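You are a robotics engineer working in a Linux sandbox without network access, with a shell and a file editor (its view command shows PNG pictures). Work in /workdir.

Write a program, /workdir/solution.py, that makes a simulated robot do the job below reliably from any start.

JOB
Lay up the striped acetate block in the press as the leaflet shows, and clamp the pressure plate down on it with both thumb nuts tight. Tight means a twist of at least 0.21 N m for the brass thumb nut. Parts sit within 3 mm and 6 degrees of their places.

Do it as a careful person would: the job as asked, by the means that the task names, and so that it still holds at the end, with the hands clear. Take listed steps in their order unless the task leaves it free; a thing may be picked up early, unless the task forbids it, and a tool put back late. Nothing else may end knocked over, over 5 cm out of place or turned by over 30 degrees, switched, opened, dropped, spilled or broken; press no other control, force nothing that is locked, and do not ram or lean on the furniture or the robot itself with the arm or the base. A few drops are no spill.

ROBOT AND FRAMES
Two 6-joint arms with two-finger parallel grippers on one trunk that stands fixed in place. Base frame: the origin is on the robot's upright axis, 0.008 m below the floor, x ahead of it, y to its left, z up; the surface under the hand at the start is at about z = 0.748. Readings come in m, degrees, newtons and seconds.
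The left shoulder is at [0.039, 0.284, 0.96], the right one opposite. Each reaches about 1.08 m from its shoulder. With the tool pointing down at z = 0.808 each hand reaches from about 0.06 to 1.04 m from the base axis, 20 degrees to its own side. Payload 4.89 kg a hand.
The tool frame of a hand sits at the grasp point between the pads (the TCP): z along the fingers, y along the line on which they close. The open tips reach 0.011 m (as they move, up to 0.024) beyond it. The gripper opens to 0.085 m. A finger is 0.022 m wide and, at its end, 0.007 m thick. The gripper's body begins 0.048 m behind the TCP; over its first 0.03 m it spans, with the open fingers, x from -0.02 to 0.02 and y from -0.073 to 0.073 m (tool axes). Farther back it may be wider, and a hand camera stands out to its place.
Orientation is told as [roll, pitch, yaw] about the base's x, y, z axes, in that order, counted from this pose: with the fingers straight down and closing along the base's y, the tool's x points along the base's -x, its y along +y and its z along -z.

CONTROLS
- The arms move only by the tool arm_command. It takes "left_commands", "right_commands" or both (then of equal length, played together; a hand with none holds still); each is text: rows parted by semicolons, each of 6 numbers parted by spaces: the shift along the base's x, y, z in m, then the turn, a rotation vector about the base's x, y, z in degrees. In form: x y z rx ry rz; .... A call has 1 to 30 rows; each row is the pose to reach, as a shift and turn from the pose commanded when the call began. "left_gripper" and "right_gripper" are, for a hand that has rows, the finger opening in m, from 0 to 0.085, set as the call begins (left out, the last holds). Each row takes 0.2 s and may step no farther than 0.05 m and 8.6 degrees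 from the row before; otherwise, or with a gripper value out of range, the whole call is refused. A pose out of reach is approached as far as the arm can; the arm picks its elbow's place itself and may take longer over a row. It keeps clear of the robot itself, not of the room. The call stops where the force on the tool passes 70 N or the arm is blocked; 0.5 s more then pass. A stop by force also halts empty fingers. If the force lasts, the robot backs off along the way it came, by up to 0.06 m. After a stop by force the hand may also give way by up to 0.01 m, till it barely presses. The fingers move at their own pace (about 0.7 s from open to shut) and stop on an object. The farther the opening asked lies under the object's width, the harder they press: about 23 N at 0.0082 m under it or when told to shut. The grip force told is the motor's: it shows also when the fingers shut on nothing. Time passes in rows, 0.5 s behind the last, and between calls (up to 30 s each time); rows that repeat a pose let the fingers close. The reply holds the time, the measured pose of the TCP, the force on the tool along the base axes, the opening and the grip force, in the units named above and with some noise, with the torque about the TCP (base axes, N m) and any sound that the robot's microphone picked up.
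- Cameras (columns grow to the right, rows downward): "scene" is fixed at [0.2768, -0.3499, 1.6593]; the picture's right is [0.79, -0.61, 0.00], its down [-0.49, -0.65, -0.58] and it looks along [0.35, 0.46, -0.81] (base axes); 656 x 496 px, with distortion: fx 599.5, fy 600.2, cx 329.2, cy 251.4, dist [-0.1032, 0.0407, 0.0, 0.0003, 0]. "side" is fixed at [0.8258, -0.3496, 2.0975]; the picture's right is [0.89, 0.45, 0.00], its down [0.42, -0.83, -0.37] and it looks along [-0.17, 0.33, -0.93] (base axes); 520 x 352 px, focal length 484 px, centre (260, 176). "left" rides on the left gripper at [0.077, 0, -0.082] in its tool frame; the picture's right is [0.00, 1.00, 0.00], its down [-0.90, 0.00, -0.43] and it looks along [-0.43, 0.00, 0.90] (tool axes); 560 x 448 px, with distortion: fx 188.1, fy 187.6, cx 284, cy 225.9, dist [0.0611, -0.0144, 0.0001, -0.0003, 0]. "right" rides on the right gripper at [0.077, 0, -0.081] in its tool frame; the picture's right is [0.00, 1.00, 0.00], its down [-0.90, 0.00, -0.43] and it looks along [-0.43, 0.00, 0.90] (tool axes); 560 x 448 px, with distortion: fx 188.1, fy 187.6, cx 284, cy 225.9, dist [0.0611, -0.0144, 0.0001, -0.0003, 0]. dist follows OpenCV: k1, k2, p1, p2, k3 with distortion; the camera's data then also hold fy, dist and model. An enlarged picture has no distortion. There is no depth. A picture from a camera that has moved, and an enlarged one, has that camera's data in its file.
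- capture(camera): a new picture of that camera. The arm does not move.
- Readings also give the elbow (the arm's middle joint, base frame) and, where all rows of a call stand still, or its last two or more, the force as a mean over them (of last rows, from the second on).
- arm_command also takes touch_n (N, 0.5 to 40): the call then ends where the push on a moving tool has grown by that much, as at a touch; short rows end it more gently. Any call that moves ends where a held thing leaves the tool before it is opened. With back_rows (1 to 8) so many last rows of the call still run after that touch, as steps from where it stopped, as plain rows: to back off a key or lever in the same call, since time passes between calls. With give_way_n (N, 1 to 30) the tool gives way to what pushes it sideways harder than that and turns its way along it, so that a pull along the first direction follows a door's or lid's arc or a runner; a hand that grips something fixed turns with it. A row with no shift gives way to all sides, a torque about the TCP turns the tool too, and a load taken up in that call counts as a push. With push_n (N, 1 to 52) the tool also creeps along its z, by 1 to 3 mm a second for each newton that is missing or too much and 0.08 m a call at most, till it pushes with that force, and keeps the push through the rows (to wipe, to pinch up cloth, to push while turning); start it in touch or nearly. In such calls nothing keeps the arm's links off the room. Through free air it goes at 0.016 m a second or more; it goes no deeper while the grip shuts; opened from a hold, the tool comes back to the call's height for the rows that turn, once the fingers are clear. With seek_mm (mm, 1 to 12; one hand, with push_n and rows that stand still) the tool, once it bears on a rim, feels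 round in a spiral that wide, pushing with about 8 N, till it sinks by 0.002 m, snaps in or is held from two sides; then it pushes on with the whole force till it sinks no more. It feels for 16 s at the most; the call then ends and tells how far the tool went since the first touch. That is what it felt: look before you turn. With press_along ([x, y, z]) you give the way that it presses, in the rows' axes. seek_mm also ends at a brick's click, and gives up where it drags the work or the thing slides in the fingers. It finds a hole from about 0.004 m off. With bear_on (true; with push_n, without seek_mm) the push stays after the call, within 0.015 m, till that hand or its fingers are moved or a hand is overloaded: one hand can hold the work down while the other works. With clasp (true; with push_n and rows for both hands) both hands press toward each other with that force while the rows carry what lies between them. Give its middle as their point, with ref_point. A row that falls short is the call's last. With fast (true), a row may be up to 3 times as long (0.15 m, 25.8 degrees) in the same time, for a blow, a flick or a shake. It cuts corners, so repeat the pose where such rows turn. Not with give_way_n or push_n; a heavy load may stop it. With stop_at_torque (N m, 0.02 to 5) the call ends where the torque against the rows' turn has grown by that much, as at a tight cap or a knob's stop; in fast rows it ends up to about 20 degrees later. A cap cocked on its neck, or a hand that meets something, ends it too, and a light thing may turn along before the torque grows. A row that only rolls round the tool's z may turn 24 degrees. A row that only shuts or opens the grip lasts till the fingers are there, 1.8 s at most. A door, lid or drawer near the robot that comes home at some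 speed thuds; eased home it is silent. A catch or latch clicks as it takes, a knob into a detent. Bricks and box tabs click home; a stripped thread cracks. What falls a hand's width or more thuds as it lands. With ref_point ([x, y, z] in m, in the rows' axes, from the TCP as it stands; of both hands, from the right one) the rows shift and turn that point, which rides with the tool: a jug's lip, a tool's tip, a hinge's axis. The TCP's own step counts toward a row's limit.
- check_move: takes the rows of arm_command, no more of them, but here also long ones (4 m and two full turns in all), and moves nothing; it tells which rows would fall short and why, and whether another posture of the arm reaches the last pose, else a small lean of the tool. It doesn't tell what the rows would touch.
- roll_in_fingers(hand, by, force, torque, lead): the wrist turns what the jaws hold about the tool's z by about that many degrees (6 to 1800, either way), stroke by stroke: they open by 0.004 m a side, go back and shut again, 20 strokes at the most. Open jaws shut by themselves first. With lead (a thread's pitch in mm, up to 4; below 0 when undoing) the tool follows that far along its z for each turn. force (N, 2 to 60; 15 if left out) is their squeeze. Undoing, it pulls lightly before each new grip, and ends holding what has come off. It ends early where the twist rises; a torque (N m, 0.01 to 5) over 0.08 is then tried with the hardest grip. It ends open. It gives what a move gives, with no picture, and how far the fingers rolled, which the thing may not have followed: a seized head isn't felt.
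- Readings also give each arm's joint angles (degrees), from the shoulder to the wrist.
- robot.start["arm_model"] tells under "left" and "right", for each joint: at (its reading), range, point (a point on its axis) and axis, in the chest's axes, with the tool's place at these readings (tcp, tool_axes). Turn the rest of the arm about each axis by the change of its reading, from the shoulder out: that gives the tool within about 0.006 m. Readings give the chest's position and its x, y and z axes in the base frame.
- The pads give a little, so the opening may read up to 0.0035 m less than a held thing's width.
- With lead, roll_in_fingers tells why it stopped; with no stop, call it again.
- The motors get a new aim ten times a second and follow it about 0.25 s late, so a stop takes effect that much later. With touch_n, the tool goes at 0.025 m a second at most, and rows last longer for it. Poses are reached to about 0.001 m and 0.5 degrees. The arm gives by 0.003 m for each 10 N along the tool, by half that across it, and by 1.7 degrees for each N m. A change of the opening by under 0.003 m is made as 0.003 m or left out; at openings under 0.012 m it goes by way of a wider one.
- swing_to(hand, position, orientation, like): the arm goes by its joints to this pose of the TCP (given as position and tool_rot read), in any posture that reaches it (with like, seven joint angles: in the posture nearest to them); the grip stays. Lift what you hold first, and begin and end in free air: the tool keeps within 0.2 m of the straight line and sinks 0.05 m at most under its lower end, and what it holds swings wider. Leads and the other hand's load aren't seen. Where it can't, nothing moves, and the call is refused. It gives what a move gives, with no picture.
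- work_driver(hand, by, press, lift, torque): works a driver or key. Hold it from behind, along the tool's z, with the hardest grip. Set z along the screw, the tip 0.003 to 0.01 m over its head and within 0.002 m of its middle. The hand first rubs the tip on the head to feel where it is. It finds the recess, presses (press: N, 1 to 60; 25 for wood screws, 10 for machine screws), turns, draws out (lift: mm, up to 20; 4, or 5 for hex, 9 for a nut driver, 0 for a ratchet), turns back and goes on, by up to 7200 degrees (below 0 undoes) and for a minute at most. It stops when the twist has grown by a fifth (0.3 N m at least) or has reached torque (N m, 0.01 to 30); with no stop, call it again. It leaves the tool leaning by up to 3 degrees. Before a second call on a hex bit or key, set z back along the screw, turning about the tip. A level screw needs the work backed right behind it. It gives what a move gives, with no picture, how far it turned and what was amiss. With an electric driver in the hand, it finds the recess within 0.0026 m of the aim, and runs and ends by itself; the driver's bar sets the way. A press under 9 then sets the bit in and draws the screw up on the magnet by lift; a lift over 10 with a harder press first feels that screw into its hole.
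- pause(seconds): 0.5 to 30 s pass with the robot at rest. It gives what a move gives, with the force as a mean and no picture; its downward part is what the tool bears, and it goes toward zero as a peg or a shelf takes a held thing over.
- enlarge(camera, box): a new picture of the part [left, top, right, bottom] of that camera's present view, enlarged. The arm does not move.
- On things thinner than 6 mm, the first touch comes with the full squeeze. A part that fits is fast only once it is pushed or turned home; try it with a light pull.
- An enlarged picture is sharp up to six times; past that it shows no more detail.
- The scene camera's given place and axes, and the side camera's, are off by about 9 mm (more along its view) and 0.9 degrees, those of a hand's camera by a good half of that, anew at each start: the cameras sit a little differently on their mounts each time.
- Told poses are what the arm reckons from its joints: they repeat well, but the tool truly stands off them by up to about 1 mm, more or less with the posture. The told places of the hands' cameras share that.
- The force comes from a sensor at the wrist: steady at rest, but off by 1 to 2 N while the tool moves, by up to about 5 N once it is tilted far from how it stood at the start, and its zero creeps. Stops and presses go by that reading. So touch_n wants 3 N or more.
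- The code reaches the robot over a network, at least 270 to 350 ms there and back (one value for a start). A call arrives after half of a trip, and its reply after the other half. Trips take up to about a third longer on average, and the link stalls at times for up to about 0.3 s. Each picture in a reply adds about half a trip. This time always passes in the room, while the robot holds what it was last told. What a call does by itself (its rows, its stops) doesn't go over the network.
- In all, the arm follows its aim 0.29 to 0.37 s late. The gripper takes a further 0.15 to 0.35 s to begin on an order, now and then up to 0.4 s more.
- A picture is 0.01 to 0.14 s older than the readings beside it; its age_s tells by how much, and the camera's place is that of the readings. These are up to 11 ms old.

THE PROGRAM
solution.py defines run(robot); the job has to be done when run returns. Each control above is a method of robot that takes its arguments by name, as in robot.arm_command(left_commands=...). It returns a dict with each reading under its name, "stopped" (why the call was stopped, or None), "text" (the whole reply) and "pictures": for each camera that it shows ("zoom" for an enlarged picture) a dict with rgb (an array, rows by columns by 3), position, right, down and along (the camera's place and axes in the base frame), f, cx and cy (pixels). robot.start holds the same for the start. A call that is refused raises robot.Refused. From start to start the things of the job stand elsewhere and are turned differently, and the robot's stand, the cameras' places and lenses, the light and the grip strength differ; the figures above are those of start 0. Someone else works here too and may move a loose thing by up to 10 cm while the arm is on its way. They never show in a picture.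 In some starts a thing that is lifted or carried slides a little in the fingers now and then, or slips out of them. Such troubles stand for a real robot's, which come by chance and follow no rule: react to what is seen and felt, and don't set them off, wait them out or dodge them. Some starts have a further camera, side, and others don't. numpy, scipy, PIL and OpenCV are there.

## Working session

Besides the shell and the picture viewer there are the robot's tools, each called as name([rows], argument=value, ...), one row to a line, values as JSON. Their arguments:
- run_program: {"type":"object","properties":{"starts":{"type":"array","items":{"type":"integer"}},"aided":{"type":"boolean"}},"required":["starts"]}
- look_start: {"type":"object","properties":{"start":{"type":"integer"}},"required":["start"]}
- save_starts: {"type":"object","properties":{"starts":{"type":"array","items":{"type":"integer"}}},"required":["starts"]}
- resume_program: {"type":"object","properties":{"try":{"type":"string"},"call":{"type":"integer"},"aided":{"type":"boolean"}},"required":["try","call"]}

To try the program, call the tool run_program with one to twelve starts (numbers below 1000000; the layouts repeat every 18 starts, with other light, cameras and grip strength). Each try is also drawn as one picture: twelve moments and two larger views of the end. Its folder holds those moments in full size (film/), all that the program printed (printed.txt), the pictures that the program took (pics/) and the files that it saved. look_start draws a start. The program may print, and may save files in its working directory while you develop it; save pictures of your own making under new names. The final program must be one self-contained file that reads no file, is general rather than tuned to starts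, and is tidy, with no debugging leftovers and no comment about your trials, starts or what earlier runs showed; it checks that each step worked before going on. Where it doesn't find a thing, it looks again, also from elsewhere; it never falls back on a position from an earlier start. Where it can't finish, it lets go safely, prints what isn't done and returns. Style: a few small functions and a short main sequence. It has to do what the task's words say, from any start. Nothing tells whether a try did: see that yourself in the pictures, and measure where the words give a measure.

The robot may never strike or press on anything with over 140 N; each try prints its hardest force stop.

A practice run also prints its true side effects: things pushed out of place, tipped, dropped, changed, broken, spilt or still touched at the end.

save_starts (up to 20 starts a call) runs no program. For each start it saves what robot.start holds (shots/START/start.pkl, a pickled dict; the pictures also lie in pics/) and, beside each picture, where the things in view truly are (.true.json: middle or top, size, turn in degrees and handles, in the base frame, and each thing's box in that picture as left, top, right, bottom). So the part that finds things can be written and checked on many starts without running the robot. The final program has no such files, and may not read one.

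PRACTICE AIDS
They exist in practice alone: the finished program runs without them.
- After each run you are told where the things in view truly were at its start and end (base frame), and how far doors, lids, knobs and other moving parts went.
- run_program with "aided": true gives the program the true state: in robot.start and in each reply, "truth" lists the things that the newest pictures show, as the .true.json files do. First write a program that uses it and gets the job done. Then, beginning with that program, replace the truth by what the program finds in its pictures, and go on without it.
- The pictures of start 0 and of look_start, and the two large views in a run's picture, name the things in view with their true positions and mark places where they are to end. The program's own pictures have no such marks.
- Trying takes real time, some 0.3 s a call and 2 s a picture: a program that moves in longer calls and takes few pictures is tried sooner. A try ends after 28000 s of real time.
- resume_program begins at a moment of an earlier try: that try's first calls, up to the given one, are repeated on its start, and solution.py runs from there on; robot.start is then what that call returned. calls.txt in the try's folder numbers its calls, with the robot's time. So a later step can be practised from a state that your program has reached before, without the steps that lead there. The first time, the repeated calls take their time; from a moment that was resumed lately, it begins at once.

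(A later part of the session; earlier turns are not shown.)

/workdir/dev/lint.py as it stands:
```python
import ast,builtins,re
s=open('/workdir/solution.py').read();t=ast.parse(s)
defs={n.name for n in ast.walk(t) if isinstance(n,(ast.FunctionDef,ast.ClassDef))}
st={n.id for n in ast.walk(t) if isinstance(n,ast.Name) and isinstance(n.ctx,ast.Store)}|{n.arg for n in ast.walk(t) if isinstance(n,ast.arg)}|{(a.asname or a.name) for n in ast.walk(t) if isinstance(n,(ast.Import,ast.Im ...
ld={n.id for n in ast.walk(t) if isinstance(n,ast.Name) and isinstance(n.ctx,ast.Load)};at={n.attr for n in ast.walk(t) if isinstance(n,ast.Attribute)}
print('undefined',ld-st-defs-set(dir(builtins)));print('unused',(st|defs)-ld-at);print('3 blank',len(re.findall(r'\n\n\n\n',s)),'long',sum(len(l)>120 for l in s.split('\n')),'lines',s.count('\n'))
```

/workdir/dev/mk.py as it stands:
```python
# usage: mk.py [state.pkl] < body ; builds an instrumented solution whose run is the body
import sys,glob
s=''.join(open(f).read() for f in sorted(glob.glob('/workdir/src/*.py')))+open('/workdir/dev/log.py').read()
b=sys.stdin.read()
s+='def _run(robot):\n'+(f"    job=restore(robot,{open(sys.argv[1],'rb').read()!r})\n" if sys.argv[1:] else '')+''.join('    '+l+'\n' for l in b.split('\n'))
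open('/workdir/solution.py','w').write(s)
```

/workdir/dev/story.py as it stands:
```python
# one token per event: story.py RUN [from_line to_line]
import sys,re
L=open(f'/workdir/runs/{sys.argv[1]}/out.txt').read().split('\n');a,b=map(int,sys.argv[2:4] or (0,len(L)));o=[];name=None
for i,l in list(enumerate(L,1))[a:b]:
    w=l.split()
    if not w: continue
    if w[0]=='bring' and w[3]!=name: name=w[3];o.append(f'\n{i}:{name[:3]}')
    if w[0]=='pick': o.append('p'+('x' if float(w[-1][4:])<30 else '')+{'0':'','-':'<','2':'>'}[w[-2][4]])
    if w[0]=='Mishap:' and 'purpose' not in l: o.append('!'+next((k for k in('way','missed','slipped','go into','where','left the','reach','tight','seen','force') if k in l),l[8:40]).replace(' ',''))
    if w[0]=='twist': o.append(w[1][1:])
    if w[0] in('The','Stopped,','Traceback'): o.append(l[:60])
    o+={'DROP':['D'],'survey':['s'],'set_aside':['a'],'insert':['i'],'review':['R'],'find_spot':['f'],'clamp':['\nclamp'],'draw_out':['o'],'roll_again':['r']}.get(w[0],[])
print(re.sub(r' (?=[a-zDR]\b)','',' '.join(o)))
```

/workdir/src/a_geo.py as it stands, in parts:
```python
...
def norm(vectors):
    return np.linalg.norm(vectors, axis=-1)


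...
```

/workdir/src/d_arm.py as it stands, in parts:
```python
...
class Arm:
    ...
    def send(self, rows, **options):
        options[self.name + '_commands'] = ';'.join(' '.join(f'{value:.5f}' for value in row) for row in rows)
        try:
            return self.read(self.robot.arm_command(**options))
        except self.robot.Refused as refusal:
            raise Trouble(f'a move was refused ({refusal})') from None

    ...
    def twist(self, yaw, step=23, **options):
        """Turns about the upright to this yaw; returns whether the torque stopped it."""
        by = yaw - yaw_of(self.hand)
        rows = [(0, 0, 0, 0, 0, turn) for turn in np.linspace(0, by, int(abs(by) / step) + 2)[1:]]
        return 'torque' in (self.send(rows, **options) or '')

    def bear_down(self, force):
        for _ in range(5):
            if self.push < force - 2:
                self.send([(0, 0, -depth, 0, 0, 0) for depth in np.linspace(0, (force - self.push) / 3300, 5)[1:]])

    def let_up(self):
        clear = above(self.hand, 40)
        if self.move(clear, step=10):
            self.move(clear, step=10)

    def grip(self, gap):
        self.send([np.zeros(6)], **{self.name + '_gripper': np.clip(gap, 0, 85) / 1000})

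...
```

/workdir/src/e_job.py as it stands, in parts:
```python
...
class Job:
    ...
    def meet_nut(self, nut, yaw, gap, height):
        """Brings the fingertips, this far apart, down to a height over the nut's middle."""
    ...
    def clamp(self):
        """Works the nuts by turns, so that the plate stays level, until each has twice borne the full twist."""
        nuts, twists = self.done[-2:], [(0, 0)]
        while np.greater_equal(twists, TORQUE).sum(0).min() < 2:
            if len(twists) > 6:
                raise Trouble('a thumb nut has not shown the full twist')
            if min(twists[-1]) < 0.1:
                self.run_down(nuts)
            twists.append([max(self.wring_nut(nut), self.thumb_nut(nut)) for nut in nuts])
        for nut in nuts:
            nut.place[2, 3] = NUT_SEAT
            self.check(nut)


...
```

run_program(starts=[206,207,208,209,210,211])

```text
start 206: the program ran to its end; ended at 1864 s after 976 calls; force stops 0; side effects: none; picture: runs/045_start206/film.png
truly, at the start (base frame, m): acetate press middle [0.652, 0.057, 0.776], turned 153.0 degrees; black acetate bar middle [0.603, -0.28, 0.763], turned -91.0 degrees; cream acetate bar middle [0.591, 0.32, 0.763], turned -89.0 degrees; brown acetate bar middle [0.683, -0.278, 0.763], turned -87.0 degrees; orange acetate bar middle [0.67, 0.368, 0.763], turned -91.0 degrees; teal acetate bar middle [0.589, 0.412, 0.763], turned -89.0 degrees; red acetate bar middle [0.607, -0.187, 0.763], turned 104.0 degrees; yellow acetate bar middle [0.584, 0.246, 0.763], turned -101.0 degrees; red acetate bar middle [0.59, 0.366, 0.763], turned -89.0 degrees; teal acetate bar middle [0.67, -0.159, 0.763], turned 61.0 degrees; orange acetate bar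 middle [0.702, 0.274, 0.763], turned 145.0 degrees; brown acetate bar middle [0.678, 0.176, 0.758], turned -101.0 degrees; cream acetate bar middle [0.586, -0.155, 0.763], turned -94.0 degrees; black acetate bar middle [0.697, -0.201, 0.763], turned -100.0 degrees; pressure plate middle [0.756, 0.324, 0.768], turned -89.0 degrees; brass thumb nut middle [0.766, -0.176, 0.762], turned -89.0 degrees
truly, at the end (base frame, m): acetate press middle [0.651, 0.056, 0.776], turned 153.0 degrees; black acetate bar middle [0.585, 0.09, 0.772], turned 153.0 degrees; cream acetate bar middle [0.597, 0.084, 0.772], turned -27.0 degrees; brown acetate bar middle [0.697, 0.033, 0.772], turned -27.0 degrees; orange acetate bar middle [0.685, 0.039, 0.772], turned 153.0 degrees; teal acetate bar middle [0.63, 0.068, 0.772], turned -27.0 degrees; red acetate bar middle [0.64, 0.062, 0.772], turned 153.0 degrees; yellow acetate bar middle [0.652, 0.056, 0.772], turned 153.0 degrees; red acetate bar middle [0.665, 0.05, 0.772], turned -27.0 degrees; teal acetate bar middle [0.675, 0.044, 0.772], turned -27.0 degrees; orange acetate bar middle [0.619, 0.073, 0.772], turned 153.0 degrees; brown acetate bar middle [0.608, 0.079, 0.772], turned 153.0 degrees; cream acetate bar middle [0.707, 0.027, 0.772], turned 153.0 degrees; black acetate bar middle [0.718, 0.022, 0.772], turned 153.0 degrees; pressure plate middle [0.651, 0.056, 0.785], turned -27.0 degrees; brass thumb nut middle [0.74, 0.01, 0.796], turned 132.0 degrees

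start 207: the program ran to its end; ended at 1274 s after 650 calls; force stops 0; side effects: none; picture: runs/045_start207/film.png
truly, at the start (base frame, m): acetate press middle [0.823, 0.193, 0.765], turned 19.0 degrees; black acetate bar middle [0.771, -0.137, 0.752], turned -85.0 degrees; cream acetate bar middle [0.71, 0.456, 0.752], turned 48.0 degrees; brown acetate bar middle [0.85, -0.127, 0.752], turned -81.0 degrees; orange acetate bar middle [0.776, 0.508, 0.752], turned -88.0 degrees; teal acetate bar middle [0.692, 0.548, 0.752], turned -86.0 degrees; red acetate bar middle [0.732, 0.019, 0.752], turned 118.0 degrees; yellow acetate bar middle [0.789, 0.361, 0.752], turned 125.0 degrees; red acetate bar middle [0.696, 0.502, 0.752], turned -86.0 degrees; teal acetate bar middle [0.85, 0.09, 0.747], turned 25.0 degrees; orange acetate bar middle [0.719, 0.392, 0.752], turned -23.0 degrees; brown acetate bar middle [0.803, 0.469, 0.752], turned -78.0 degrees; cream acetate bar middle [0.804, -0.073, 0.752], turned 47.0 degrees; black acetate bar middle [0.876, -0.073, 0.752], turned 41.0 degrees; pressure plate middle [0.864, 0.468, 0.757], turned -86.0 degrees; brass thumb nut middle [0.922, -0.018, 0.75], turned -83.0 degrees
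truly, at the end (base frame, m): acetate press middle [0.823, 0.193, 0.765], turned 19.0 degrees; black acetate bar middle [0.753, 0.168, 0.761], turned 20.0 degrees; cream acetate bar middle [0.766, 0.172, 0.761], turned 20.0 degrees; brown acetate bar middle [0.871, 0.209, 0.761], turned 19.0 degrees; orange acetate bar middle [0.789, 0.18, 0.761], turned 19.0 degrees; teal acetate bar middle [0.8, 0.184, 0.761], turned 19.0 degrees; red acetate bar middle [0.811, 0.188, 0.761], turned -161.0 degrees; yellow acetate bar middle [0.824, 0.193, 0.761], turned -161.0 degrees; red acetate bar middle [0.837, 0.197, 0.761], turned 19.0 degrees; teal acetate bar middle [0.848, 0.201, 0.761], turned 19.0 degrees; orange acetate bar middle [0.859, 0.205, 0.761], turned 19.0 degrees; brown acetate bar middle [0.777, 0.176, 0.761], turned 19.0 degrees; cream acetate bar middle [0.883, 0.213, 0.761], turned 19.0 degrees; black acetate bar middle [0.894, 0.217, 0.761], turned 19.0 degrees; pressure plate middle [0.824, 0.193, 0.774], turned 20.0 degrees; brass thumb nut middle [0.918, 0.226, 0.785], turned 148.0 degrees

start 208: the program ran to its end; ended at 1145 s after 597 calls; force stops 0; side effects: none; picture: runs/045_start208/film.png
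truly, at the start (base frame, m): acetate press middle [0.632, 0.042, 0.764], turned 23.0 degrees; black acetate bar middle [0.587, -0.282, 0.751], turned -97.0 degrees; cream acetate bar middle [0.669, 0.312, 0.751], turned -69.0 degrees; brown acetate bar middle [0.667, -0.29, 0.751], turned -93.0 degrees; orange acetate bar middle [0.727, 0.358, 0.751], turned -98.0 degrees; teal acetate bar middle [0.652, 0.412, 0.751], turned -96.0 degrees; red acetate bar middle [0.696, -0.141, 0.751], turned -85.0 degrees; yellow acetate bar middle [0.688, 0.221, 0.751], turned -36.0 degrees; red acetate bar middle [0.648, 0.366, 0.751], turned -96.0 degrees; teal acetate bar middle [0.678, -0.17, 0.751], turned -93.0 degrees; orange acetate bar middle [0.736, 0.155, 0.746], turned 78.0 degrees; brown acetate bar middle [0.639, 0.274, 0.751], turned -96.0 degrees; cream acetate bar middle [0.573, -0.186, 0.751], turned -37.0 degrees; black acetate bar middle [0.683, -0.239, 0.751], turned 9.0 degrees; pressure plate middle [0.808, 0.304, 0.756], turned -96.0 degrees; brass thumb nut middle [0.761, -0.199, 0.749], turned -95.0 degrees
truly, at the end (base frame, m): acetate press middle [0.632, 0.042, 0.764], turned 23.0 degrees; black acetate bar middle [0.564, 0.013, 0.76], turned -157.0 degrees; cream acetate bar middle [0.576, 0.018, 0.76], turned 23.0 degrees; brown acetate bar middle [0.679, 0.062, 0.76], turned -157.0 degrees; orange acetate bar middle [0.667, 0.058, 0.76], turned -157.0 degrees; teal acetate bar middle [0.656, 0.053, 0.76], turned -157.0 degrees; red acetate bar middle [0.62, 0.037, 0.76], turned 23.0 degrees; yellow acetate bar middle [0.633, 0.043, 0.76], turned 23.0 degrees; red acetate bar middle [0.645, 0.049, 0.76], turned -157.0 degrees; teal acetate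 bar middle [0.609, 0.033, 0.76], turned -157.0 degrees; orange acetate bar middle [0.599, 0.028, 0.76], turned 23.0 degrees; brown acetate bar middle [0.587, 0.023, 0.76], turned -157.0 degrees; cream acetate bar middle [0.69, 0.067, 0.76], turned 23.0 degrees; black acetate bar middle [0.701, 0.071, 0.76], turned 23.0 degrees; pressure plate middle [0.631, 0.043, 0.772], turned -157.0 degrees; brass thumb nut middle [0.724, 0.082, 0.784], turned -63.0 degrees

start 209: the program ran to its end; ended at 1383 s after 636 calls; force stops 0; side effects: none; picture: runs/045_start209/film.png
truly, at the start (base frame, m): acetate press middle [0.655, 0.163, 0.757], turned -114.0 degrees; black acetate bar middle [0.664, -0.165, 0.744], turned -89.0 degrees; cream acetate bar middle [0.711, 0.424, 0.744], turned 49.0 degrees; brown acetate bar middle [0.744, -0.161, 0.744], turned -85.0 degrees; orange acetate bar middle [0.708, 0.489, 0.744], turned -90.0 degrees; teal acetate bar middle [0.626, 0.532, 0.744], turned -88.0 degrees; red acetate bar middle [0.78, 0.001, 0.744], turned 76.0 degrees; yellow acetate bar middle [0.695, 0.348, 0.744], turned -106.0 degrees; red acetate bar middle [0.628, 0.486, 0.744], turned -88.0 degrees; teal acetate bar middle [0.704, -0.01, 0.744], turned 150.0 degrees; orange acetate bar middle [0.778, 0.296, 0.739], turned 45.0 degrees; brown acetate bar middle [0.632, 0.352, 0.744], turned -137.0 degrees; cream acetate bar middle [0.662, -0.105, 0.744], turned -85.0 degrees; black acetate bar middle [0.626, -0.046, 0.744], turned 17.0 degrees; pressure plate middle [0.794, 0.446, 0.749], turned -88.0 degrees; brass thumb nut middle [0.824, -0.057, 0.743], turned -87.0 degrees
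truly, at the end (base frame, m): acetate press middle [0.655, 0.163, 0.757], turned -114.0 degrees; black acetate bar middle [0.686, 0.232, 0.753], turned 66.0 degrees; cream acetate bar middle [0.68, 0.221, 0.753], turned 66.0 degrees; brown acetate bar middle [0.675, 0.21, 0.753], turned 66.0 degrees; orange acetate bar middle [0.67, 0.198, 0.753], turned -114.0 degrees; teal acetate bar middle [0.665, 0.188, 0.753], turned 66.0 degrees; red acetate bar middle [0.661, 0.177, 0.753], turned 66.0 degrees; yellow acetate bar middle [0.655, 0.164, 0.753], turned -114.0 degrees; red acetate bar middle [0.649, 0.152, 0.753], turned 66.0 degrees; teal acetate bar middle [0.645, 0.141, 0.753], turned -114.0 degrees; orange acetate bar middle [0.64, 0.13, 0.753], turned 66.0 degrees; brown acetate bar middle [0.635, 0.118, 0.753], turned -114.0 degrees; cream acetate bar middle [0.63, 0.107, 0.753], turned 66.0 degrees; black acetate bar middle [0.624, 0.095, 0.753], turned 66.0 degrees; pressure plate middle [0.656, 0.163, 0.766], turned 66.0 degrees; brass thumb nut middle [0.696, 0.255, 0.778], turned -83.0 degrees

start 210: the program ran to its end; ended at 1350 s after 690 calls; force stops 0; side effects: none; picture: runs/045_start210/film.png
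truly, at the start (base frame, m): acetate press middle [0.784, 0.155, 0.769], turned 10.0 degrees; black acetate bar middle [0.779, -0.214, 0.756], turned -88.0 degrees; cream acetate bar middle [0.746, 0.39, 0.756], turned -87.0 degrees; brown acetate bar middle [0.859, -0.209, 0.756], turned -84.0 degrees; orange acetate bar middle [0.823, 0.441, 0.756], turned -89.0 degrees; teal acetate bar middle [0.741, 0.482, 0.756], turned -87.0 degrees; red acetate bar middle [0.812, -0.043, 0.756], turned 109.0 degrees; yellow acetate bar middle [0.819, 0.306, 0.756], turned -75.0 degrees; red acetate bar middle [0.744, 0.436, 0.756], turned -87.0 degrees; teal acetate bar middle [0.871, -0.105, 0.756], turned 71.0 degrees; orange acetate bar middle [0.831, 0.387, 0.756], turned 68.0 degrees; brown acetate bar middle [0.749, 0.344, 0.756], turned -87.0 degrees; cream acetate bar middle [0.736, 0.022, 0.751], turned -112.0 degrees; black acetate bar middle [0.855, -0.149, 0.756], turned -88.0 degrees; pressure plate middle [0.911, 0.4, 0.761], turned -87.0 degrees; brass thumb nut middle [0.938, -0.103, 0.754], turned -86.0 degrees
truly, at the end (base frame, m): acetate press middle [0.784, 0.155, 0.769], turned 10.0 degrees; black acetate bar middle [0.858, 0.168, 0.765], turned 10.0 degrees; cream acetate bar middle [0.846, 0.166, 0.765], turned 10.0 degrees; brown acetate bar middle [0.834, 0.164, 0.765], turned 10.0 degrees; orange acetate bar middle [0.748, 0.15, 0.765], turned 10.0 degrees; teal acetate bar middle [0.81, 0.16, 0.765], turned 10.0 degrees; red acetate bar middle [0.771, 0.153, 0.765], turned -170.0 degrees; yellow acetate bar middle [0.785, 0.156, 0.765], turned 10.0 degrees; red acetate bar middle [0.799, 0.158, 0.765], turned 10.0 degrees; teal acetate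 bar middle [0.76, 0.151, 0.765], turned 10.0 degrees; orange acetate bar middle [0.821, 0.162, 0.765], turned -170.0 degrees; brown acetate bar middle [0.736, 0.147, 0.765], turned 10.0 degrees; cream acetate bar middle [0.724, 0.146, 0.765], turned -170.0 degrees; black acetate bar middle [0.711, 0.143, 0.765], turned 10.0 degrees; pressure plate middle [0.784, 0.156, 0.778], turned 10.0 degrees; brass thumb nut middle [0.882, 0.172, 0.789], turned -135.0 degrees

start 211: the program ran to its end; ended at 1305 s after 659 calls; force stops 0; side effects: none; picture: runs/045_start211/film.png
truly, at the start (base frame, m): acetate press middle [0.791, 0.154, 0.771], turned -27.0 degrees; black acetate bar middle [0.775, -0.191, 0.758], turned -91.0 degrees; cream acetate bar middle [0.829, 0.32, 0.758], turned -36.0 degrees; brown acetate bar middle [0.855, -0.19, 0.758], turned -87.0 degrees; orange acetate bar middle [0.843, 0.456, 0.758], turned -91.0 degrees; teal acetate bar middle [0.763, 0.501, 0.758], turned -89.0 degrees; red acetate bar middle [0.773, -0.071, 0.758], turned -87.0 degrees; yellow acetate bar middle [0.751, 0.414, 0.758], turned 100.0 degrees; red acetate bar middle [0.763, 0.455, 0.758], turned -89.0 degrees; teal acetate bar middle [0.812, -0.041, 0.758], turned 85.0 degrees; orange acetate bar middle [0.885, 0.344, 0.758], turned 178.0 degrees; brown acetate bar middle [0.751, 0.318, 0.758], turned -24.0 degrees; cream acetate bar middle [0.753, -0.121, 0.758], turned -51.0 degrees; black acetate bar middle [0.854, -0.13, 0.758], turned -91.0 degrees; pressure plate middle [0.929, 0.412, 0.763], turned -89.0 degrees; brass thumb nut middle [0.938, -0.088, 0.757], turned -89.0 degrees
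truly, at the end (base frame, m): acetate press middle [0.79, 0.154, 0.771], turned -26.0 degrees; black acetate bar middle [0.724, 0.186, 0.767], turned 154.0 degrees; cream acetate bar middle [0.735, 0.181, 0.767], turned -27.0 degrees; brown acetate bar middle [0.836, 0.131, 0.767], turned -26.0 degrees; orange acetate bar middle [0.824, 0.137, 0.767], turned 154.0 degrees; teal acetate bar middle [0.814, 0.141, 0.767], turned 154.0 degrees; red acetate bar middle [0.779, 0.159, 0.767], turned -26.0 degrees; yellow acetate bar middle [0.791, 0.153, 0.767], turned 154.0 degrees; red acetate bar middle [0.804, 0.147, 0.767], turned -26.0 degrees; teal acetate bar middle [0.768, 0.164, 0.767], turned -26.0 degrees; orange acetate bar middle [0.758, 0.17, 0.767], turned 154.0 degrees; brown acetate bar middle [0.746, 0.175, 0.767], turned -26.0 degrees; cream acetate bar middle [0.846, 0.125, 0.767], turned -26.0 degrees; black acetate bar middle [0.857, 0.12, 0.767], turned 154.0 degrees; pressure plate middle [0.79, 0.153, 0.78], turned -26.0 degrees; brass thumb nut middle [0.701, 0.198, 0.792], turned 131.0 degrees
```

```bash
cd /workdir && for r in $(ls runs | tail -6); do echo "== $r grip $(grep "gripper': 0.0}" runs/$r/out.txt | tail -1 | awk '{print $NF}')"; python dev/story.py $r | tr '\n' ' '; echo; done
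```

```text
== 045_start206 grip 24.0
fs  6:blapi  17:crepi  28:bropi  39:orapi  49:teapi  60:redpi  71:yelpi  81:redpi  91:teapi  103:orapi  117:bropi  128:crep !missedss pxapi  154:blapi  163:prepi  173:thupipi  clamp w20 .05 w25 .22 w8 .01 w16 .25 w9 .26 w18 .25 w13 0.02 w16 .02 w11 .01 w14 0.07 w13 .21 w13 .04 !athumbnuthasnotshownthefuR !seen  clamp w12 .27 w17 .04 w15 .29 w11 .25 w16 0.04 w16 .26 The block is laid up and clamped. 
== 045_start207 grip 35.2
fs  6:blapapi  23:crepi  34:bropapi  51:orapi  64:teapi  75:redpi  85:yelpi  97:redpi  107:teapi  118:orapi  128:bropi  138:crepi  148:blapi  157:prepi  167:thup<apip<api  clamp w17 .23 w38 .27 w30 .27 w43 .25 The block is laid up and clamped. 
== 045_start208 grip 42.6
fs  6:blapi  16:crepi  27:bropi  38:orapi  49:teapi  59:redpi  69:yelpi  79:redpi  90:teapi  100:orapi  110:bropi  120:crepi  130:blapi  139:prepi  150:thupipi  clamp w30 .33 w31 .28 w32 .31 w39 .31 The block is laid up and clamped. 
== 045_start209 grip 38.7
fs  6:blapi  17:crepi  27:bropi  37:orapi  48:teapi  58:redpi  69:yelpi  80:redpi  96:teapi  106:orapi  116:bropi  127:crepi  137:blapi  146:prepi  157:thupipi  clamp w33 .31 w31 .26 w35 .28 w28 .29 The block is laid up and clamped. 
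== 045_start210 grip 38.9
fs  6:blapapi  24:crepi  35:bropapi  53:orap !wayss pxapi  82:teapi  93:redpi  104:yelpi  114:redpi  124:teapi  135:orapi  145:bropi  156:crepi  166:blapi  175:prepi  184:thup<apip<api  clamp w27 .29 w23 .29 w21 .3 w26 0.04 The block is laid up and clamped. 
== 045_start211 grip 31.7
fs  6:blapapi  24:crepi  34:bropapi  52:orapi  63:teapi  74:redpi  84:yelpi  94:redpi  104:teapi  115:orapi  125:bropi  136:crepi  146:blapi  158:prepi  168:thup<apip<api  clamp w32 .31 w7 .29 w32 .26 w34 .25 The block is laid up and clamped. 
```

```bash
cd /workdir && sed -i 's/if len(twists) > 6:/if len(twists) > 10:/' src/e_job.py && cat src/*.py > solution.py && cp solution.py final_046.py && python dev/lint.py && python -c "import solution" && grep -n "open(\|pickle\|#" solution.py
```

```text
undefined {'trouble', 'refusal'}
unused {'_', 'run', '__init__'}
3 blank 0 long 0 lines 923
13:# Width of each bar, and the hue, saturation and value of its top.
19:# Height over the table, pitch and roll of the plate: on its rests, on the table, and on or against the press.
24:# Points well inside a unit box; the pitches and rolls a fallen part may have; pose changes that a fit tries.
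33:# Geometry
124:# Fitting shapes to pictures
210:# Shapes of the hand, the press and the parts
290:# Finding things
422:# Moving the arms
546:# The job
772:        # Between the pads a bar's end bevels look as dark as the pads.
```

run_program(starts=[212,213,214,215,216,217])

```text
start 212: the program ran to its end; ended at 1388 s after 702 calls; force stops 0; side effects: none; picture: runs/046_start212/film.png
truly, at the start (base frame, m): acetate press middle [0.682, 0.034, 0.762], turned 158.0 degrees; black acetate bar middle [0.59, -0.265, 0.749], turned -96.0 degrees; cream acetate bar middle [0.707, 0.245, 0.749], turned -42.0 degrees; brown acetate bar middle [0.67, -0.27, 0.749], turned -92.0 degrees; orange acetate bar middle [0.712, 0.374, 0.749], turned -96.0 degrees; teal acetate bar middle [0.635, 0.426, 0.749], turned -94.0 degrees; red acetate bar middle [0.727, -0.139, 0.749], turned -1.0 degrees; yellow acetate bar middle [0.745, 0.164, 0.744], turned 151.0 degrees; red acetate bar middle [0.632, 0.38, 0.749], turned -94.0 degrees; teal acetate bar middle [0.652, -0.191, 0.749], turned -82.0 degrees; orange acetate bar middle [0.716, 0.328, 0.749], turned 85.0 degrees; brown acetate bar middle [0.655, 0.246, 0.749], turned -2.0 degrees; cream acetate bar middle [0.605, -0.072, 0.744], turned 81.0 degrees; black acetate bar middle [0.601, -0.171, 0.749], turned 172.0 degrees; pressure plate middle [0.794, 0.323, 0.754], turned -94.0 degrees; brass thumb nut middle [0.761, -0.176, 0.748], turned -94.0 degrees
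truly, at the end (base frame, m): acetate press middle [0.682, 0.034, 0.762], turned 158.0 degrees; black acetate bar middle [0.752, 0.007, 0.758], turned 158.0 degrees; cream acetate bar middle [0.741, 0.011, 0.758], turned 158.0 degrees; brown acetate bar middle [0.636, 0.052, 0.758], turned 158.0 degrees; orange acetate bar middle [0.717, 0.02, 0.758], turned 158.0 degrees; teal acetate bar middle [0.707, 0.024, 0.758], turned 158.0 degrees; red acetate bar middle [0.696, 0.028, 0.758], turned -22.0 degrees; yellow acetate bar middle [0.683, 0.033, 0.758], turned 158.0 degrees; red acetate bar middle [0.67, 0.038, 0.758], turned 158.0 degrees; teal acetate bar middle [0.659, 0.042, 0.758], turned -22.0 degrees; orange acetate bar middle [0.648, 0.047, 0.758], turned -22.0 degrees; brown acetate bar middle [0.729, 0.015, 0.758], turned -22.0 degrees; cream acetate bar middle [0.625, 0.056, 0.758], turned -22.0 degrees; black acetate bar middle [0.613, 0.061, 0.758], turned 158.0 degrees; pressure plate middle [0.682, 0.034, 0.771], turned 159.0 degrees; brass thumb nut middle [0.589, 0.071, 0.782], turned -155.0 degrees
Mishap: the cream bar is not where it should be.
The block is laid up and clamped.

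start 213: the program ran to its end; ended at 2822 s after 1368 calls; force stops 0; side effects: none; picture: runs/046_start213/film.png
truly, at the start (base frame, m): acetate press middle [0.801, 0.144, 0.757], turned -145.0 degrees; black acetate bar middle [0.777, -0.187, 0.744], turned -86.0 degrees; cream acetate bar middle [0.712, 0.4, 0.744], turned -82.0 degrees; brown acetate bar middle [0.856, -0.179, 0.744], turned -82.0 degrees; orange acetate bar middle [0.785, 0.457, 0.744], turned -84.0 degrees; teal acetate bar middle [0.699, 0.491, 0.744], turned -82.0 degrees; red acetate bar middle [0.748, -0.03, 0.744], turned -111.0 degrees; yellow acetate bar middle [0.754, 0.312, 0.744], turned 1.0 degrees; red acetate bar middle [0.706, 0.446, 0.744], turned -82.0 degrees; teal acetate bar middle [0.816, -0.025, 0.744], turned -103.0 degrees; orange acetate bar middle [0.827, 0.411, 0.744], turned -174.0 degrees; brown acetate bar middle [0.779, 0.41, 0.744], turned -84.0 degrees; cream acetate bar middle [0.751, -0.126, 0.744], turned 44.0 degrees; black acetate bar middle [0.85, -0.119, 0.744], turned -86.0 degrees; pressure plate middle [0.875, 0.423, 0.749], turned -82.0 degrees; brass thumb nut middle [0.931, -0.071, 0.743], turned -84.0 degrees
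truly, at the end (base frame, m): acetate press middle [0.802, 0.144, 0.757], turned -145.0 degrees; black acetate bar middle [0.741, 0.102, 0.753], turned 35.0 degrees; cream acetate bar middle [0.751, 0.11, 0.753], turned 35.0 degrees; brown acetate bar middle [0.844, 0.173, 0.753], turned -145.0 degrees; orange acetate bar middle [0.833, 0.166, 0.753], turned 35.0 degrees; teal acetate bar middle [0.781, 0.13, 0.753], turned 35.0 degrees; red acetate bar middle [0.791, 0.137, 0.753], turned -145.0 degrees; yellow acetate bar middle [0.802, 0.145, 0.753], turned 35.0 degrees; red acetate bar middle [0.814, 0.153, 0.753], turned 35.0 degrees; teal acetate bar middle [0.823, 0.159, 0.753], turned -145.0 degrees; orange acetate bar middle [0.772, 0.124, 0.753], turned -145.0 degrees; brown acetate bar middle [0.761, 0.116, 0.753], turned 35.0 degrees; cream acetate bar middle [0.853, 0.18, 0.753], turned 35.0 degrees; black acetate bar middle [0.863, 0.187, 0.753], turned 35.0 degrees; pressure plate middle [0.802, 0.144, 0.766], turned 35.0 degrees; brass thumb nut middle [0.884, 0.201, 0.778], turned 105.0 degrees
Mishap: the black bar is not where it should be.
Mishap: a thumb nut has not shown the full twist.
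Mishap: the press is not to be seen.
The block is laid up and clamped.

start 214: the program ran to its end; ended at 2753 s after 1291 calls; force stops 0; side effects: none; picture: runs/046_start214/film.png
truly, at the start (base frame, m): acetate press middle [0.699, 0.202, 0.776], turned -10.0 degrees; black acetate bar middle [0.619, -0.192, 0.763], turned -90.0 degrees; cream acetate bar middle [0.655, 0.323, 0.763], turned 176.0 degrees; brown acetate bar middle [0.699, -0.189, 0.763], turned -86.0 degrees; orange acetate bar middle [0.673, 0.462, 0.763], turned -90.0 degrees; teal acetate bar middle [0.591, 0.505, 0.763], turned -88.0 degrees; red acetate bar middle [0.718, 0.032, 0.758], turned -76.0 degrees; yellow acetate bar middle [0.66, 0.399, 0.763], turned -149.0 degrees; red acetate bar middle [0.593, 0.459, 0.763], turned -88.0 degrees; teal acetate bar middle [0.667, -0.082, 0.763], turned 21.0 degrees; orange acetate bar middle [0.593, 0.422, 0.763], turned -98.0 degrees; brown acetate bar middle [0.594, 0.381, 0.763], turned 83.0 degrees; cream acetate bar middle [0.617, -0.132, 0.763], turned -86.0 degrees; black acetate bar middle [0.57, 0.035, 0.758], turned 26.0 degrees; pressure plate middle [0.759, 0.419, 0.768], turned -88.0 degrees; brass thumb nut middle [0.78, -0.086, 0.761], turned -88.0 degrees
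truly, at the end (base frame, m): acetate press middle [0.699, 0.202, 0.776], turned -10.0 degrees; black acetate bar middle [0.773, 0.189, 0.772], turned 170.0 degrees; cream acetate bar middle [0.639, 0.212, 0.772], turned 170.0 degrees; brown acetate bar middle [0.651, 0.211, 0.772], turned -10.0 degrees; orange acetate bar middle [0.664, 0.209, 0.772], turned -10.0 degrees; teal acetate bar middle [0.725, 0.198, 0.772], turned -10.0 degrees; red acetate bar middle [0.686, 0.205, 0.772], turned -10.0 degrees; yellow acetate bar middle [0.7, 0.202, 0.772], turned 170.0 degrees; red acetate bar middle [0.714, 0.2, 0.772], turned -10.0 degrees; teal acetate bar middle [0.675, 0.207, 0.772], turned -10.0 degrees; orange acetate bar middle [0.737, 0.196, 0.772], turned 170.0 degrees; brown acetate bar middle [0.749, 0.194, 0.772], turned -10.0 degrees; cream acetate bar middle [0.761, 0.192, 0.772], turned -10.0 degrees; black acetate bar middle [0.626, 0.215, 0.772], turned -10.0 degrees; pressure plate middle [0.7, 0.203, 0.784], turned -10.0 degrees; brass thumb nut middle [0.798, 0.186, 0.796], turned -66.0 degrees
Mishap: the fingers missed the black bar.
Mishap: a thumb nut has not shown the full twist.
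Mishap: the press is not to be seen.
The block is laid up and clamped.

start 215: the program ran to its end; ended at 1446 s after 681 calls; force stops 0; side effects: none; picture: runs/046_start215/film.png
truly, at the start (base frame, m): acetate press middle [0.759, 0.063, 0.758], turned 171.0 degrees; black acetate bar middle [0.723, -0.23, 0.745], turned -92.0 degrees; cream acetate bar middle [0.814, 0.312, 0.745], turned -103.0 degrees; brown acetate bar middle [0.803, -0.231, 0.745], turned -88.0 degrees; orange acetate bar middle [0.805, 0.417, 0.745], turned -94.0 degrees; teal acetate bar middle [0.727, 0.466, 0.745], turned -92.0 degrees; red acetate bar middle [0.723, -0.11, 0.745], turned -88.0 degrees; yellow acetate bar middle [0.72, 0.282, 0.745], turned -94.0 degrees; red acetate bar middle [0.725, 0.42, 0.745], turned -92.0 degrees; teal acetate bar middle [0.749, -0.067, 0.745], turned 105.0 degrees; orange acetate bar middle [0.809, 0.261, 0.745], turned 100.0 degrees; brown acetate bar middle [0.722, 0.328, 0.745], turned -92.0 degrees; cream acetate bar middle [0.723, -0.17, 0.745], turned -88.0 degrees; black acetate bar middle [0.856, -0.078, 0.745], turned 94.0 degrees; pressure plate middle [0.889, 0.368, 0.75], turned -92.0 degrees; brass thumb nut middle [0.888, -0.131, 0.744], turned -90.0 degrees
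truly, at the end (base frame, m): acetate press middle [0.759, 0.063, 0.758], turned 171.0 degrees; black acetate bar middle [0.685, 0.075, 0.754], turned 171.0 degrees; cream acetate bar middle [0.698, 0.073, 0.754], turned 171.0 degrees; brown acetate bar middle [0.71, 0.071, 0.754], turned -9.0 degrees; orange acetate bar middle [0.723, 0.069, 0.754], turned 171.0 degrees; teal acetate bar middle [0.785, 0.059, 0.754], turned 171.0 degrees; red acetate bar middle [0.773, 0.061, 0.754], turned -9.0 degrees; yellow acetate bar middle [0.76, 0.063, 0.754], turned 171.0 degrees; red acetate bar middle [0.746, 0.065, 0.754], turned -9.0 degrees; teal acetate bar middle [0.734, 0.067, 0.754], turned 171.0 degrees; orange acetate bar middle [0.796, 0.057, 0.754], turned 171.0 degrees; brown acetate bar middle [0.809, 0.055, 0.754], turned 171.0 degrees; cream acetate bar middle [0.821, 0.053, 0.754], turned -9.0 degrees; black acetate bar middle [0.833, 0.051, 0.754], turned 171.0 degrees; pressure plate middle [0.759, 0.063, 0.767], turned 171.0 degrees; brass thumb nut middle [0.66, 0.079, 0.779], turned -55.0 degrees
Mishap: the fingers missed the red bar.
The block is laid up and clamped.

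start 216: the program ran to its end; ended at 1150 s after 603 calls; force stops 0; side effects: none; picture: runs/046_start216/film.png
truly, at the start (base frame, m): acetate press middle [0.618, 0.16, 0.775], turned 168.0 degrees; black acetate bar middle [0.623, -0.159, 0.762], turned -88.0 degrees; cream acetate bar middle [0.658, 0.456, 0.762], turned -117.0 degrees; brown acetate bar middle [0.703, -0.152, 0.762], turned -84.0 degrees; orange acetate bar middle [0.652, 0.492, 0.762], turned -88.0 degrees; teal acetate bar middle [0.569, 0.531, 0.762], turned -86.0 degrees; red acetate bar middle [0.606, -0.008, 0.762], turned -94.0 degrees; yellow acetate bar middle [0.583, 0.348, 0.762], turned -88.0 degrees; red acetate bar middle [0.572, 0.485, 0.762], turned -86.0 degrees; teal acetate bar middle [0.731, -0.009, 0.762], turned -152.0 degrees; orange acetate bar middle [0.7, 0.373, 0.762], turned 177.0 degrees; brown acetate bar middle [0.701, 0.281, 0.757], turned -157.0 degrees; cream acetate bar middle [0.673, -0.051, 0.762], turned -177.0 degrees; black acetate bar middle [0.6, -0.061, 0.762], turned 68.0 degrees; pressure plate middle [0.74, 0.452, 0.767], turned -86.0 degrees; brass thumb nut middle [0.779, -0.046, 0.761], turned -86.0 degrees
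truly, at the end (base frame, m): acetate press middle [0.618, 0.159, 0.775], turned 168.0 degrees; black acetate bar middle [0.691, 0.144, 0.771], turned -12.0 degrees; cream acetate bar middle [0.679, 0.146, 0.771], turned 168.0 degrees; brown acetate bar middle [0.668, 0.149, 0.771], turned -12.0 degrees; orange acetate bar middle [0.655, 0.152, 0.771], turned -12.0 degrees; teal acetate bar middle [0.594, 0.164, 0.771], turned -12.0 degrees; red acetate bar middle [0.605, 0.162, 0.771], turned 168.0 degrees; yellow acetate bar middle [0.619, 0.16, 0.771], turned -12.0 degrees; red acetate bar middle [0.632, 0.156, 0.771], turned -12.0 degrees; teal acetate bar middle [0.644, 0.154, 0.771], turned 168.0 degrees; orange acetate bar middle [0.583, 0.167, 0.771], turned 168.0 degrees; brown acetate bar middle [0.57, 0.17, 0.771], turned 168.0 degrees; cream acetate bar middle [0.558, 0.173, 0.771], turned 168.0 degrees; black acetate bar middle [0.546, 0.175, 0.771], turned -12.0 degrees; pressure plate middle [0.618, 0.159, 0.784], turned -12.0 degrees; brass thumb nut middle [0.716, 0.138, 0.796], turned 166.0 degrees
The block is laid up and clamped.

start 217: the program ran to its end; ended at 1402 s after 665 calls; force stops 0; side effects: none; picture: runs/046_start217/film.png
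truly, at the start (base frame, m): acetate press middle [0.798, 0.087, 0.769], turned -153.0 degrees; black acetate bar middle [0.738, -0.221, 0.756], turned -90.0 degrees; cream acetate bar middle [0.742, 0.375, 0.756], turned 3.0 degrees; brown acetate bar middle [0.818, -0.218, 0.756], turned -86.0 degrees; orange acetate bar middle [0.796, 0.417, 0.756], turned -93.0 degrees; teal acetate bar middle [0.716, 0.464, 0.756], turned -91.0 degrees; red acetate bar middle [0.725, -0.063, 0.756], turned 46.0 degrees; yellow acetate bar middle [0.714, 0.28, 0.756], turned -93.0 degrees; red acetate bar middle [0.716, 0.418, 0.756], turned -91.0 degrees; teal acetate bar middle [0.806, -0.057, 0.756], turned -115.0 degrees; orange acetate bar middle [0.795, 0.29, 0.756], turned 162.0 degrees; brown acetate bar middle [0.715, 0.326, 0.756], turned -91.0 degrees; cream acetate bar middle [0.736, -0.161, 0.756], turned -86.0 degrees; black acetate bar middle [0.833, -0.12, 0.756], turned -153.0 degrees; pressure plate middle [0.88, 0.37, 0.761], turned -91.0 degrees; brass thumb nut middle [0.9, -0.115, 0.754], turned -88.0 degrees
truly, at the end (base frame, m): acetate press middle [0.798, 0.086, 0.769], turned -154.0 degrees; black acetate bar middle [0.866, 0.119, 0.765], turned -154.0 degrees; cream acetate bar middle [0.743, 0.059, 0.764], turned 27.0 degrees; brown acetate bar middle [0.755, 0.064, 0.764], turned 27.0 degrees; orange acetate bar middle [0.832, 0.103, 0.764], turned -154.0 degrees; teal acetate bar middle [0.822, 0.098, 0.764], turned -154.0 degrees; red acetate bar middle [0.787, 0.08, 0.764], turned 26.0 degrees; yellow acetate bar middle [0.799, 0.086, 0.764], turned -154.0 degrees; red acetate bar middle [0.812, 0.093, 0.764], turned 26.0 degrees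; teal acetate bar middle [0.776, 0.075, 0.764], turned -154.0 degrees; orange acetate bar middle [0.766, 0.07, 0.764], turned -154.0 degrees; brown acetate bar middle [0.844, 0.108, 0.765], turned -154.0 degrees; cream acetate bar middle [0.855, 0.114, 0.765], turned 26.0 degrees; black acetate bar middle [0.732, 0.053, 0.764], turned -154.0 degrees; pressure plate middle [0.798, 0.086, 0.777], turned -154.0 degrees; brass thumb nut middle [0.709, 0.042, 0.789], turned -114.0 degrees
The block is laid up and clamped.
```

```bash
cd /workdir; for s in 213 214; do python - $s <<'EOF'
import sys
L=[l.split() for l in open(f'runs/046_start{sys.argv[1]}/calls.txt') if l[0].isdigit()]
t=[float(l[1]) for l in L];last=[i for i,l in enumerate(L[:700]) if l[3]=='enlarge'][-1]
d=[0]+[round(b-a,1) for a,b in zip(t,t[1:])]
k=next(i for i in range(last+40,len(d)) if d[i]>5.9)
print(sys.argv[1],last,' '.join(f'{L[i][0]}:{d[i]}' for i in range(k-16,k+5)), 'passes',sum(x>5.9 for x in d[k:]))
EOF
done
```

```text
213 473 617:1.6 618:1.2 619:1.9 620:1.7 621:2.4 622:1.7 623:1.6 624:1.6 625:1.6 626:1.3 627:1.8 628:1.8 629:1.8 630:2.1 631:2.8 632:1.8 633:6.4 634:2.1 635:3.2 636:1.8 637:1.7 passes 33
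214 416 579:4.3 580:1.3 581:1.2 582:1.7 583:1.5 584:2.3 585:1.6 586:1.5 587:1.5 588:1.5 589:1.2 590:1.7 591:1.7 592:1.7 593:1.8 594:1.7 595:6.9 596:2.0 597:4.3 598:4.7 599:1.3 passes 28
```

```bash
cd /workdir && cat >> dev/pre204.txt <<'EOF'
assert norm((job.press-true)[:3,3])<5
def tp(k,gap=15,F=31,step=2,y0=15,y1=-15,ctl=False):
    nut=job.done[-2+k];job.meet_nut(nut,y0,gap,7.5);z=arm.torque
    if ctl:
        arm.send([np.zeros(6)]*5,push_n=F);arm.twist(y1,step,push_n=F)
    else:
        arm.bear_down(F);arm.twist(y1,step)
    o=f'T{100*(arm.torque-z):.0f} {arm.push:.0f}N g{arm.gap:.0f} d{norm((arm.hand-nut.seen.pose)[:2,3]):.0f}';arm.let_up();return o
def series(n,**kw):
    arm.grip(40);print('RES',*kw.items(),'|',' | '.join(tp(i%2,**kw) for i in range(n)),yaw()[:2])
EOF
(cat dev/pre204.txt; cat <<'EOF'
print('RES',yaw())
sd(0,0,9,30,-30);sd(1,0,9,30,-30)
series(4,F=23)
series(4,F=27)
series(4,F=31)
series(4,y0=105,y1=75)
series(4,step=10)
series(2,ctl=True)
series(4,gap=0,F=48)
series(2,F=27)
EOF
) | python dev/mk.py && python -c "import solution"
```

```text
(no output)
```

resume_program(try="046_start213", call=623, aided=true)

```text
start 213: the program ran to its end; ended at 1933 s after 316 calls; force stops 0; side effects: none; picture: runs/047_start213/film.png
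truly, at the start (base frame, m): acetate press middle [0.801, 0.144, 0.757], turned -145.0 degrees; black acetate bar middle [0.777, -0.187, 0.744], turned -86.0 degrees; cream acetate bar middle [0.712, 0.4, 0.744], turned -82.0 degrees; brown acetate bar middle [0.856, -0.179, 0.744], turned -82.0 degrees; orange acetate bar middle [0.785, 0.457, 0.744], turned -84.0 degrees; teal acetate bar middle [0.699, 0.491, 0.744], turned -82.0 degrees; red acetate bar middle [0.748, -0.03, 0.744], turned -111.0 degrees; yellow acetate bar middle [0.754, 0.312, 0.744], turned 1.0 degrees; red acetate bar middle [0.706, 0.446, 0.744], turned -82.0 degrees; teal acetate bar middle [0.816, -0.025, 0.744], turned -103.0 degrees; orange acetate bar middle [0.827, 0.411, 0.744], turned -174.0 degrees; brown acetate bar middle [0.779, 0.41, 0.744], turned -84.0 degrees; cream acetate bar middle [0.751, -0.126, 0.744], turned 44.0 degrees; black acetate bar middle [0.85, -0.119, 0.744], turned -86.0 degrees; pressure plate middle [0.875, 0.423, 0.749], turned -82.0 degrees; brass thumb nut middle [0.931, -0.071, 0.743], turned -84.0 degrees
truly, at the end (base frame, m): acetate press middle [0.802, 0.144, 0.757], turned -145.0 degrees; black acetate bar middle [0.741, 0.102, 0.753], turned 35.0 degrees; cream acetate bar middle [0.752, 0.109, 0.753], turned 35.0 degrees; brown acetate bar middle [0.844, 0.173, 0.753], turned -145.0 degrees; orange acetate bar middle [0.833, 0.165, 0.753], turned 35.0 degrees; teal acetate bar middle [0.782, 0.13, 0.753], turned 35.0 degrees; red acetate bar middle [0.791, 0.136, 0.753], turned -145.0 degrees; yellow acetate bar middle [0.803, 0.144, 0.753], turned 35.0 degrees; red acetate bar middle [0.814, 0.152, 0.753], turned 35.0 degrees;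 teal acetate bar middle [0.824, 0.159, 0.753], turned -145.0 degrees; orange acetate bar middle [0.772, 0.123, 0.753], turned -145.0 degrees; brown acetate bar middle [0.761, 0.116, 0.753], turned 35.0 degrees; cream acetate bar middle [0.853, 0.18, 0.753], turned 35.0 degrees; black acetate bar middle [0.863, 0.187, 0.753], turned 35.0 degrees; pressure plate middle [0.802, 0.144, 0.766], turned 35.0 degrees; brass thumb nut middle [0.884, 0.201, 0.778], turned 109.0 degrees
```

```bash
cd /workdir && cp final_046.py solution.py; grep "RES\|END\|Error\|Trouble" $(ls -d runs/* | tail -1)/out.txt | cut -c1-200 | tail -40; grep -m1 gripper $(ls -d runs/* | tail -1)/out.txt
```

```text
RES left belief-true [ 0.6 -0.2 95.7] ['brass thumb nut']
RES [113]
RES side 0 0 9 z-0.01 T22 at -30.0 z-0.02 
RES side 1 0 9 z-0.03 T20 at -29.9 z-0.02 [113]
RES ('F', 23) | T18 20N g16 d2 | T21 22N g16 d2 | T21 21N g16 d1 | T17 20N g16 d2 [112]
RES ('F', 27) | T21 23N g16 d2 | T20 24N g16 d2 | T4 24N g16 d2 | T22 23N g12 d2 [112]
RES ('F', 31) | T21 28N g12 d3 | T2 29N g10 d2 | T4 28N g14 d3 | T-1 30N g9 d3 [112]
RES ('y0', 105) ('y1', 75) | T7 30N g16 d4 | T25 29N g16 d3 | T28 30N g16 d2 | T29 30N g16 d4 [111]
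RES ('step', 10) | T27 29N g16 d2 | T-6 28N g10 d2 | T22 29N g16 d2 | T25 29N g15 d2 [109]
RES ('ctl', True) | T28 30N g16 d3 | T3 31N g10 d3 [109]
RES ('gap', 0) ('F', 48) | T29 45N g0 d3 | T29 46N g0 d3 | T30 45N g0 d4 | T27 46N g0 d3 [109]
RES ('F', 27) | T19 25N g16 d1 | T21 24N g15 d2 [109]
END real 1885
   #9 l {'gripper': 0.0} [883.6 201.4 797.4   0.   -0.2  30.3] F [1.0, -0.8, 1.2] T 0.0 gap 29.5 24.7 
```

```bash
cd /workdir; (cat dev/pre204.txt; cat <<'EOF'
print('RES',yaw())
series(2,gap=0,F=50,step=4,y0=30,y1=-30)
series(4,gap=0,F=50,step=4,y0=30,y1=-30)
series(4,gap=0,F=50,step=9,y0=30,y1=-30)
series(2,gap=0,F=44,step=9,y0=30,y1=-30)
series(2,gap=0,F=56,step=9,y0=30,y1=-30)
sd(0,25,9,30,-30);sd(1,25,9,30,-30)
sd(0,0,9,30,-30);sd(1,0,9,30,-30)
EOF
) | python dev/mk.py && python -c "import solution"
```

```text
(no output)
```

resume_program(try="041_start204", call=608, aided=true)

```text
start 204: the program ran to its end; ended at 1660 s after 198 calls; force stops 0; side effects: none; picture: runs/048_start204/film.png
truly, at the start (base frame, m): acetate press middle [0.828, 0.115, 0.76], turned 127.0 degrees; black acetate bar middle [0.734, -0.235, 0.747], turned -90.0 degrees; cream acetate bar middle [0.781, 0.302, 0.747], turned 98.0 degrees; brown acetate bar middle [0.814, -0.233, 0.747], turned -86.0 degrees; orange acetate bar middle [0.793, 0.423, 0.747], turned -89.0 degrees; teal acetate bar middle [0.711, 0.465, 0.747], turned -87.0 degrees; red acetate bar middle [0.81, -0.076, 0.747], turned -115.0 degrees; yellow acetate bar middle [0.708, 0.3, 0.747], turned -165.0 degrees; red acetate bar middle [0.713, 0.419, 0.747], turned -87.0 degrees; teal acetate bar middle [0.81, -0.113, 0.747], turned -86.0 degrees; orange acetate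 bar middle [0.797, 0.331, 0.747], turned -89.0 degrees; brown acetate bar middle [0.804, 0.384, 0.747], turned 85.0 degrees; cream acetate bar middle [0.768, -0.155, 0.747], turned 53.0 degrees; black acetate bar middle [0.822, -0.17, 0.747], turned -18.0 degrees; pressure plate middle [0.88, 0.381, 0.752], turned -87.0 degrees; brass thumb nut middle [0.896, -0.13, 0.746], turned -88.0 degrees
truly, at the end (base frame, m): acetate press middle [0.829, 0.114, 0.76], turned 127.0 degrees; black acetate bar middle [0.873, 0.054, 0.756], turned 127.0 degrees; cream acetate bar middle [0.867, 0.064, 0.756], turned -53.0 degrees; brown acetate bar middle [0.859, 0.074, 0.756], turned -53.0 degrees; orange acetate bar middle [0.807, 0.143, 0.756], turned -53.0 degrees; teal acetate bar middle [0.814, 0.134, 0.756], turned -53.0 degrees; red acetate bar middle [0.821, 0.125, 0.756], turned 127.0 degrees; yellow acetate bar middle [0.829, 0.114, 0.756], turned 127.0 degrees; red acetate bar middle [0.837, 0.102, 0.756], turned -53.0 degrees; teal acetate bar middle [0.845, 0.093, 0.756], turned -53.0 degrees; brown acetate bar middle [0.799, 0.154, 0.756], turned -53.0 degrees; cream acetate bar middle [0.792, 0.163, 0.756], turned -53.0 degrees; black acetate bar middle [0.784, 0.174, 0.756], turned -53.0 degrees; pressure plate middle [0.829, 0.114, 0.769], turned -53.0 degrees; brass thumb nut middle [0.768, 0.194, 0.781], turned -176.0 degrees; brass thumb nut middle [0.889, 0.035, 0.781], turned 48.0 degrees
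```

```bash
cd /workdir && cp final_046.py solution.py; grep "RES\|END\|Error\|Trouble" $(ls -d runs/* | tail -1)/out.txt | cut -c1-200 | tail -40
```

```text
RES left belief-true [-0.5 -0.1 94.6] ['brass thumb nut']
RES [-152]
RES ('gap', 0) ('F', 50) ('step', 4) ('y0', 30) ('y1', -30) | T18 47N g0 d6 | T28 48N g0 d4 [-172, 56]
RES ('gap', 0) ('F', 50) ('step', 4) ('y0', 30) ('y1', -30) | T13 47N g0 d6 | T13 50N g0 d5 | T14 46N g0 d8 | T15 47N g0 d6 [-174, 53]
RES ('gap', 0) ('F', 50) ('step', 9) ('y0', 30) ('y1', -30) | T12 47N g0 d8 | T34 50N g0 d7 | T16 48N g0 d8 | T10 50N g0 d5 [-175, 51]
RES ('gap', 0) ('F', 44) ('step', 9) ('y0', 30) ('y1', -30) | T18 42N g0 d8 | T9 44N g0 d4 [-176, 50]
RES ('gap', 0) ('F', 56) ('step', 9) ('y0', 30) ('y1', -30) | T17 54N g0 d9 | T23 56N g0 d7 [-176, 50]
RES side 0 25 9 z-0.01 T18 at -29.6 z0.00 
RES side 1 25 9 z0.00 T19 at -29.9 z-0.01 [-176, 50]
RES side 0 0 9 z0.02 T25 at -29.6 z0.02 
RES side 1 0 9 z0.00 T32 at -29.4 z0.01 [-176, 48]
END real 1089
```

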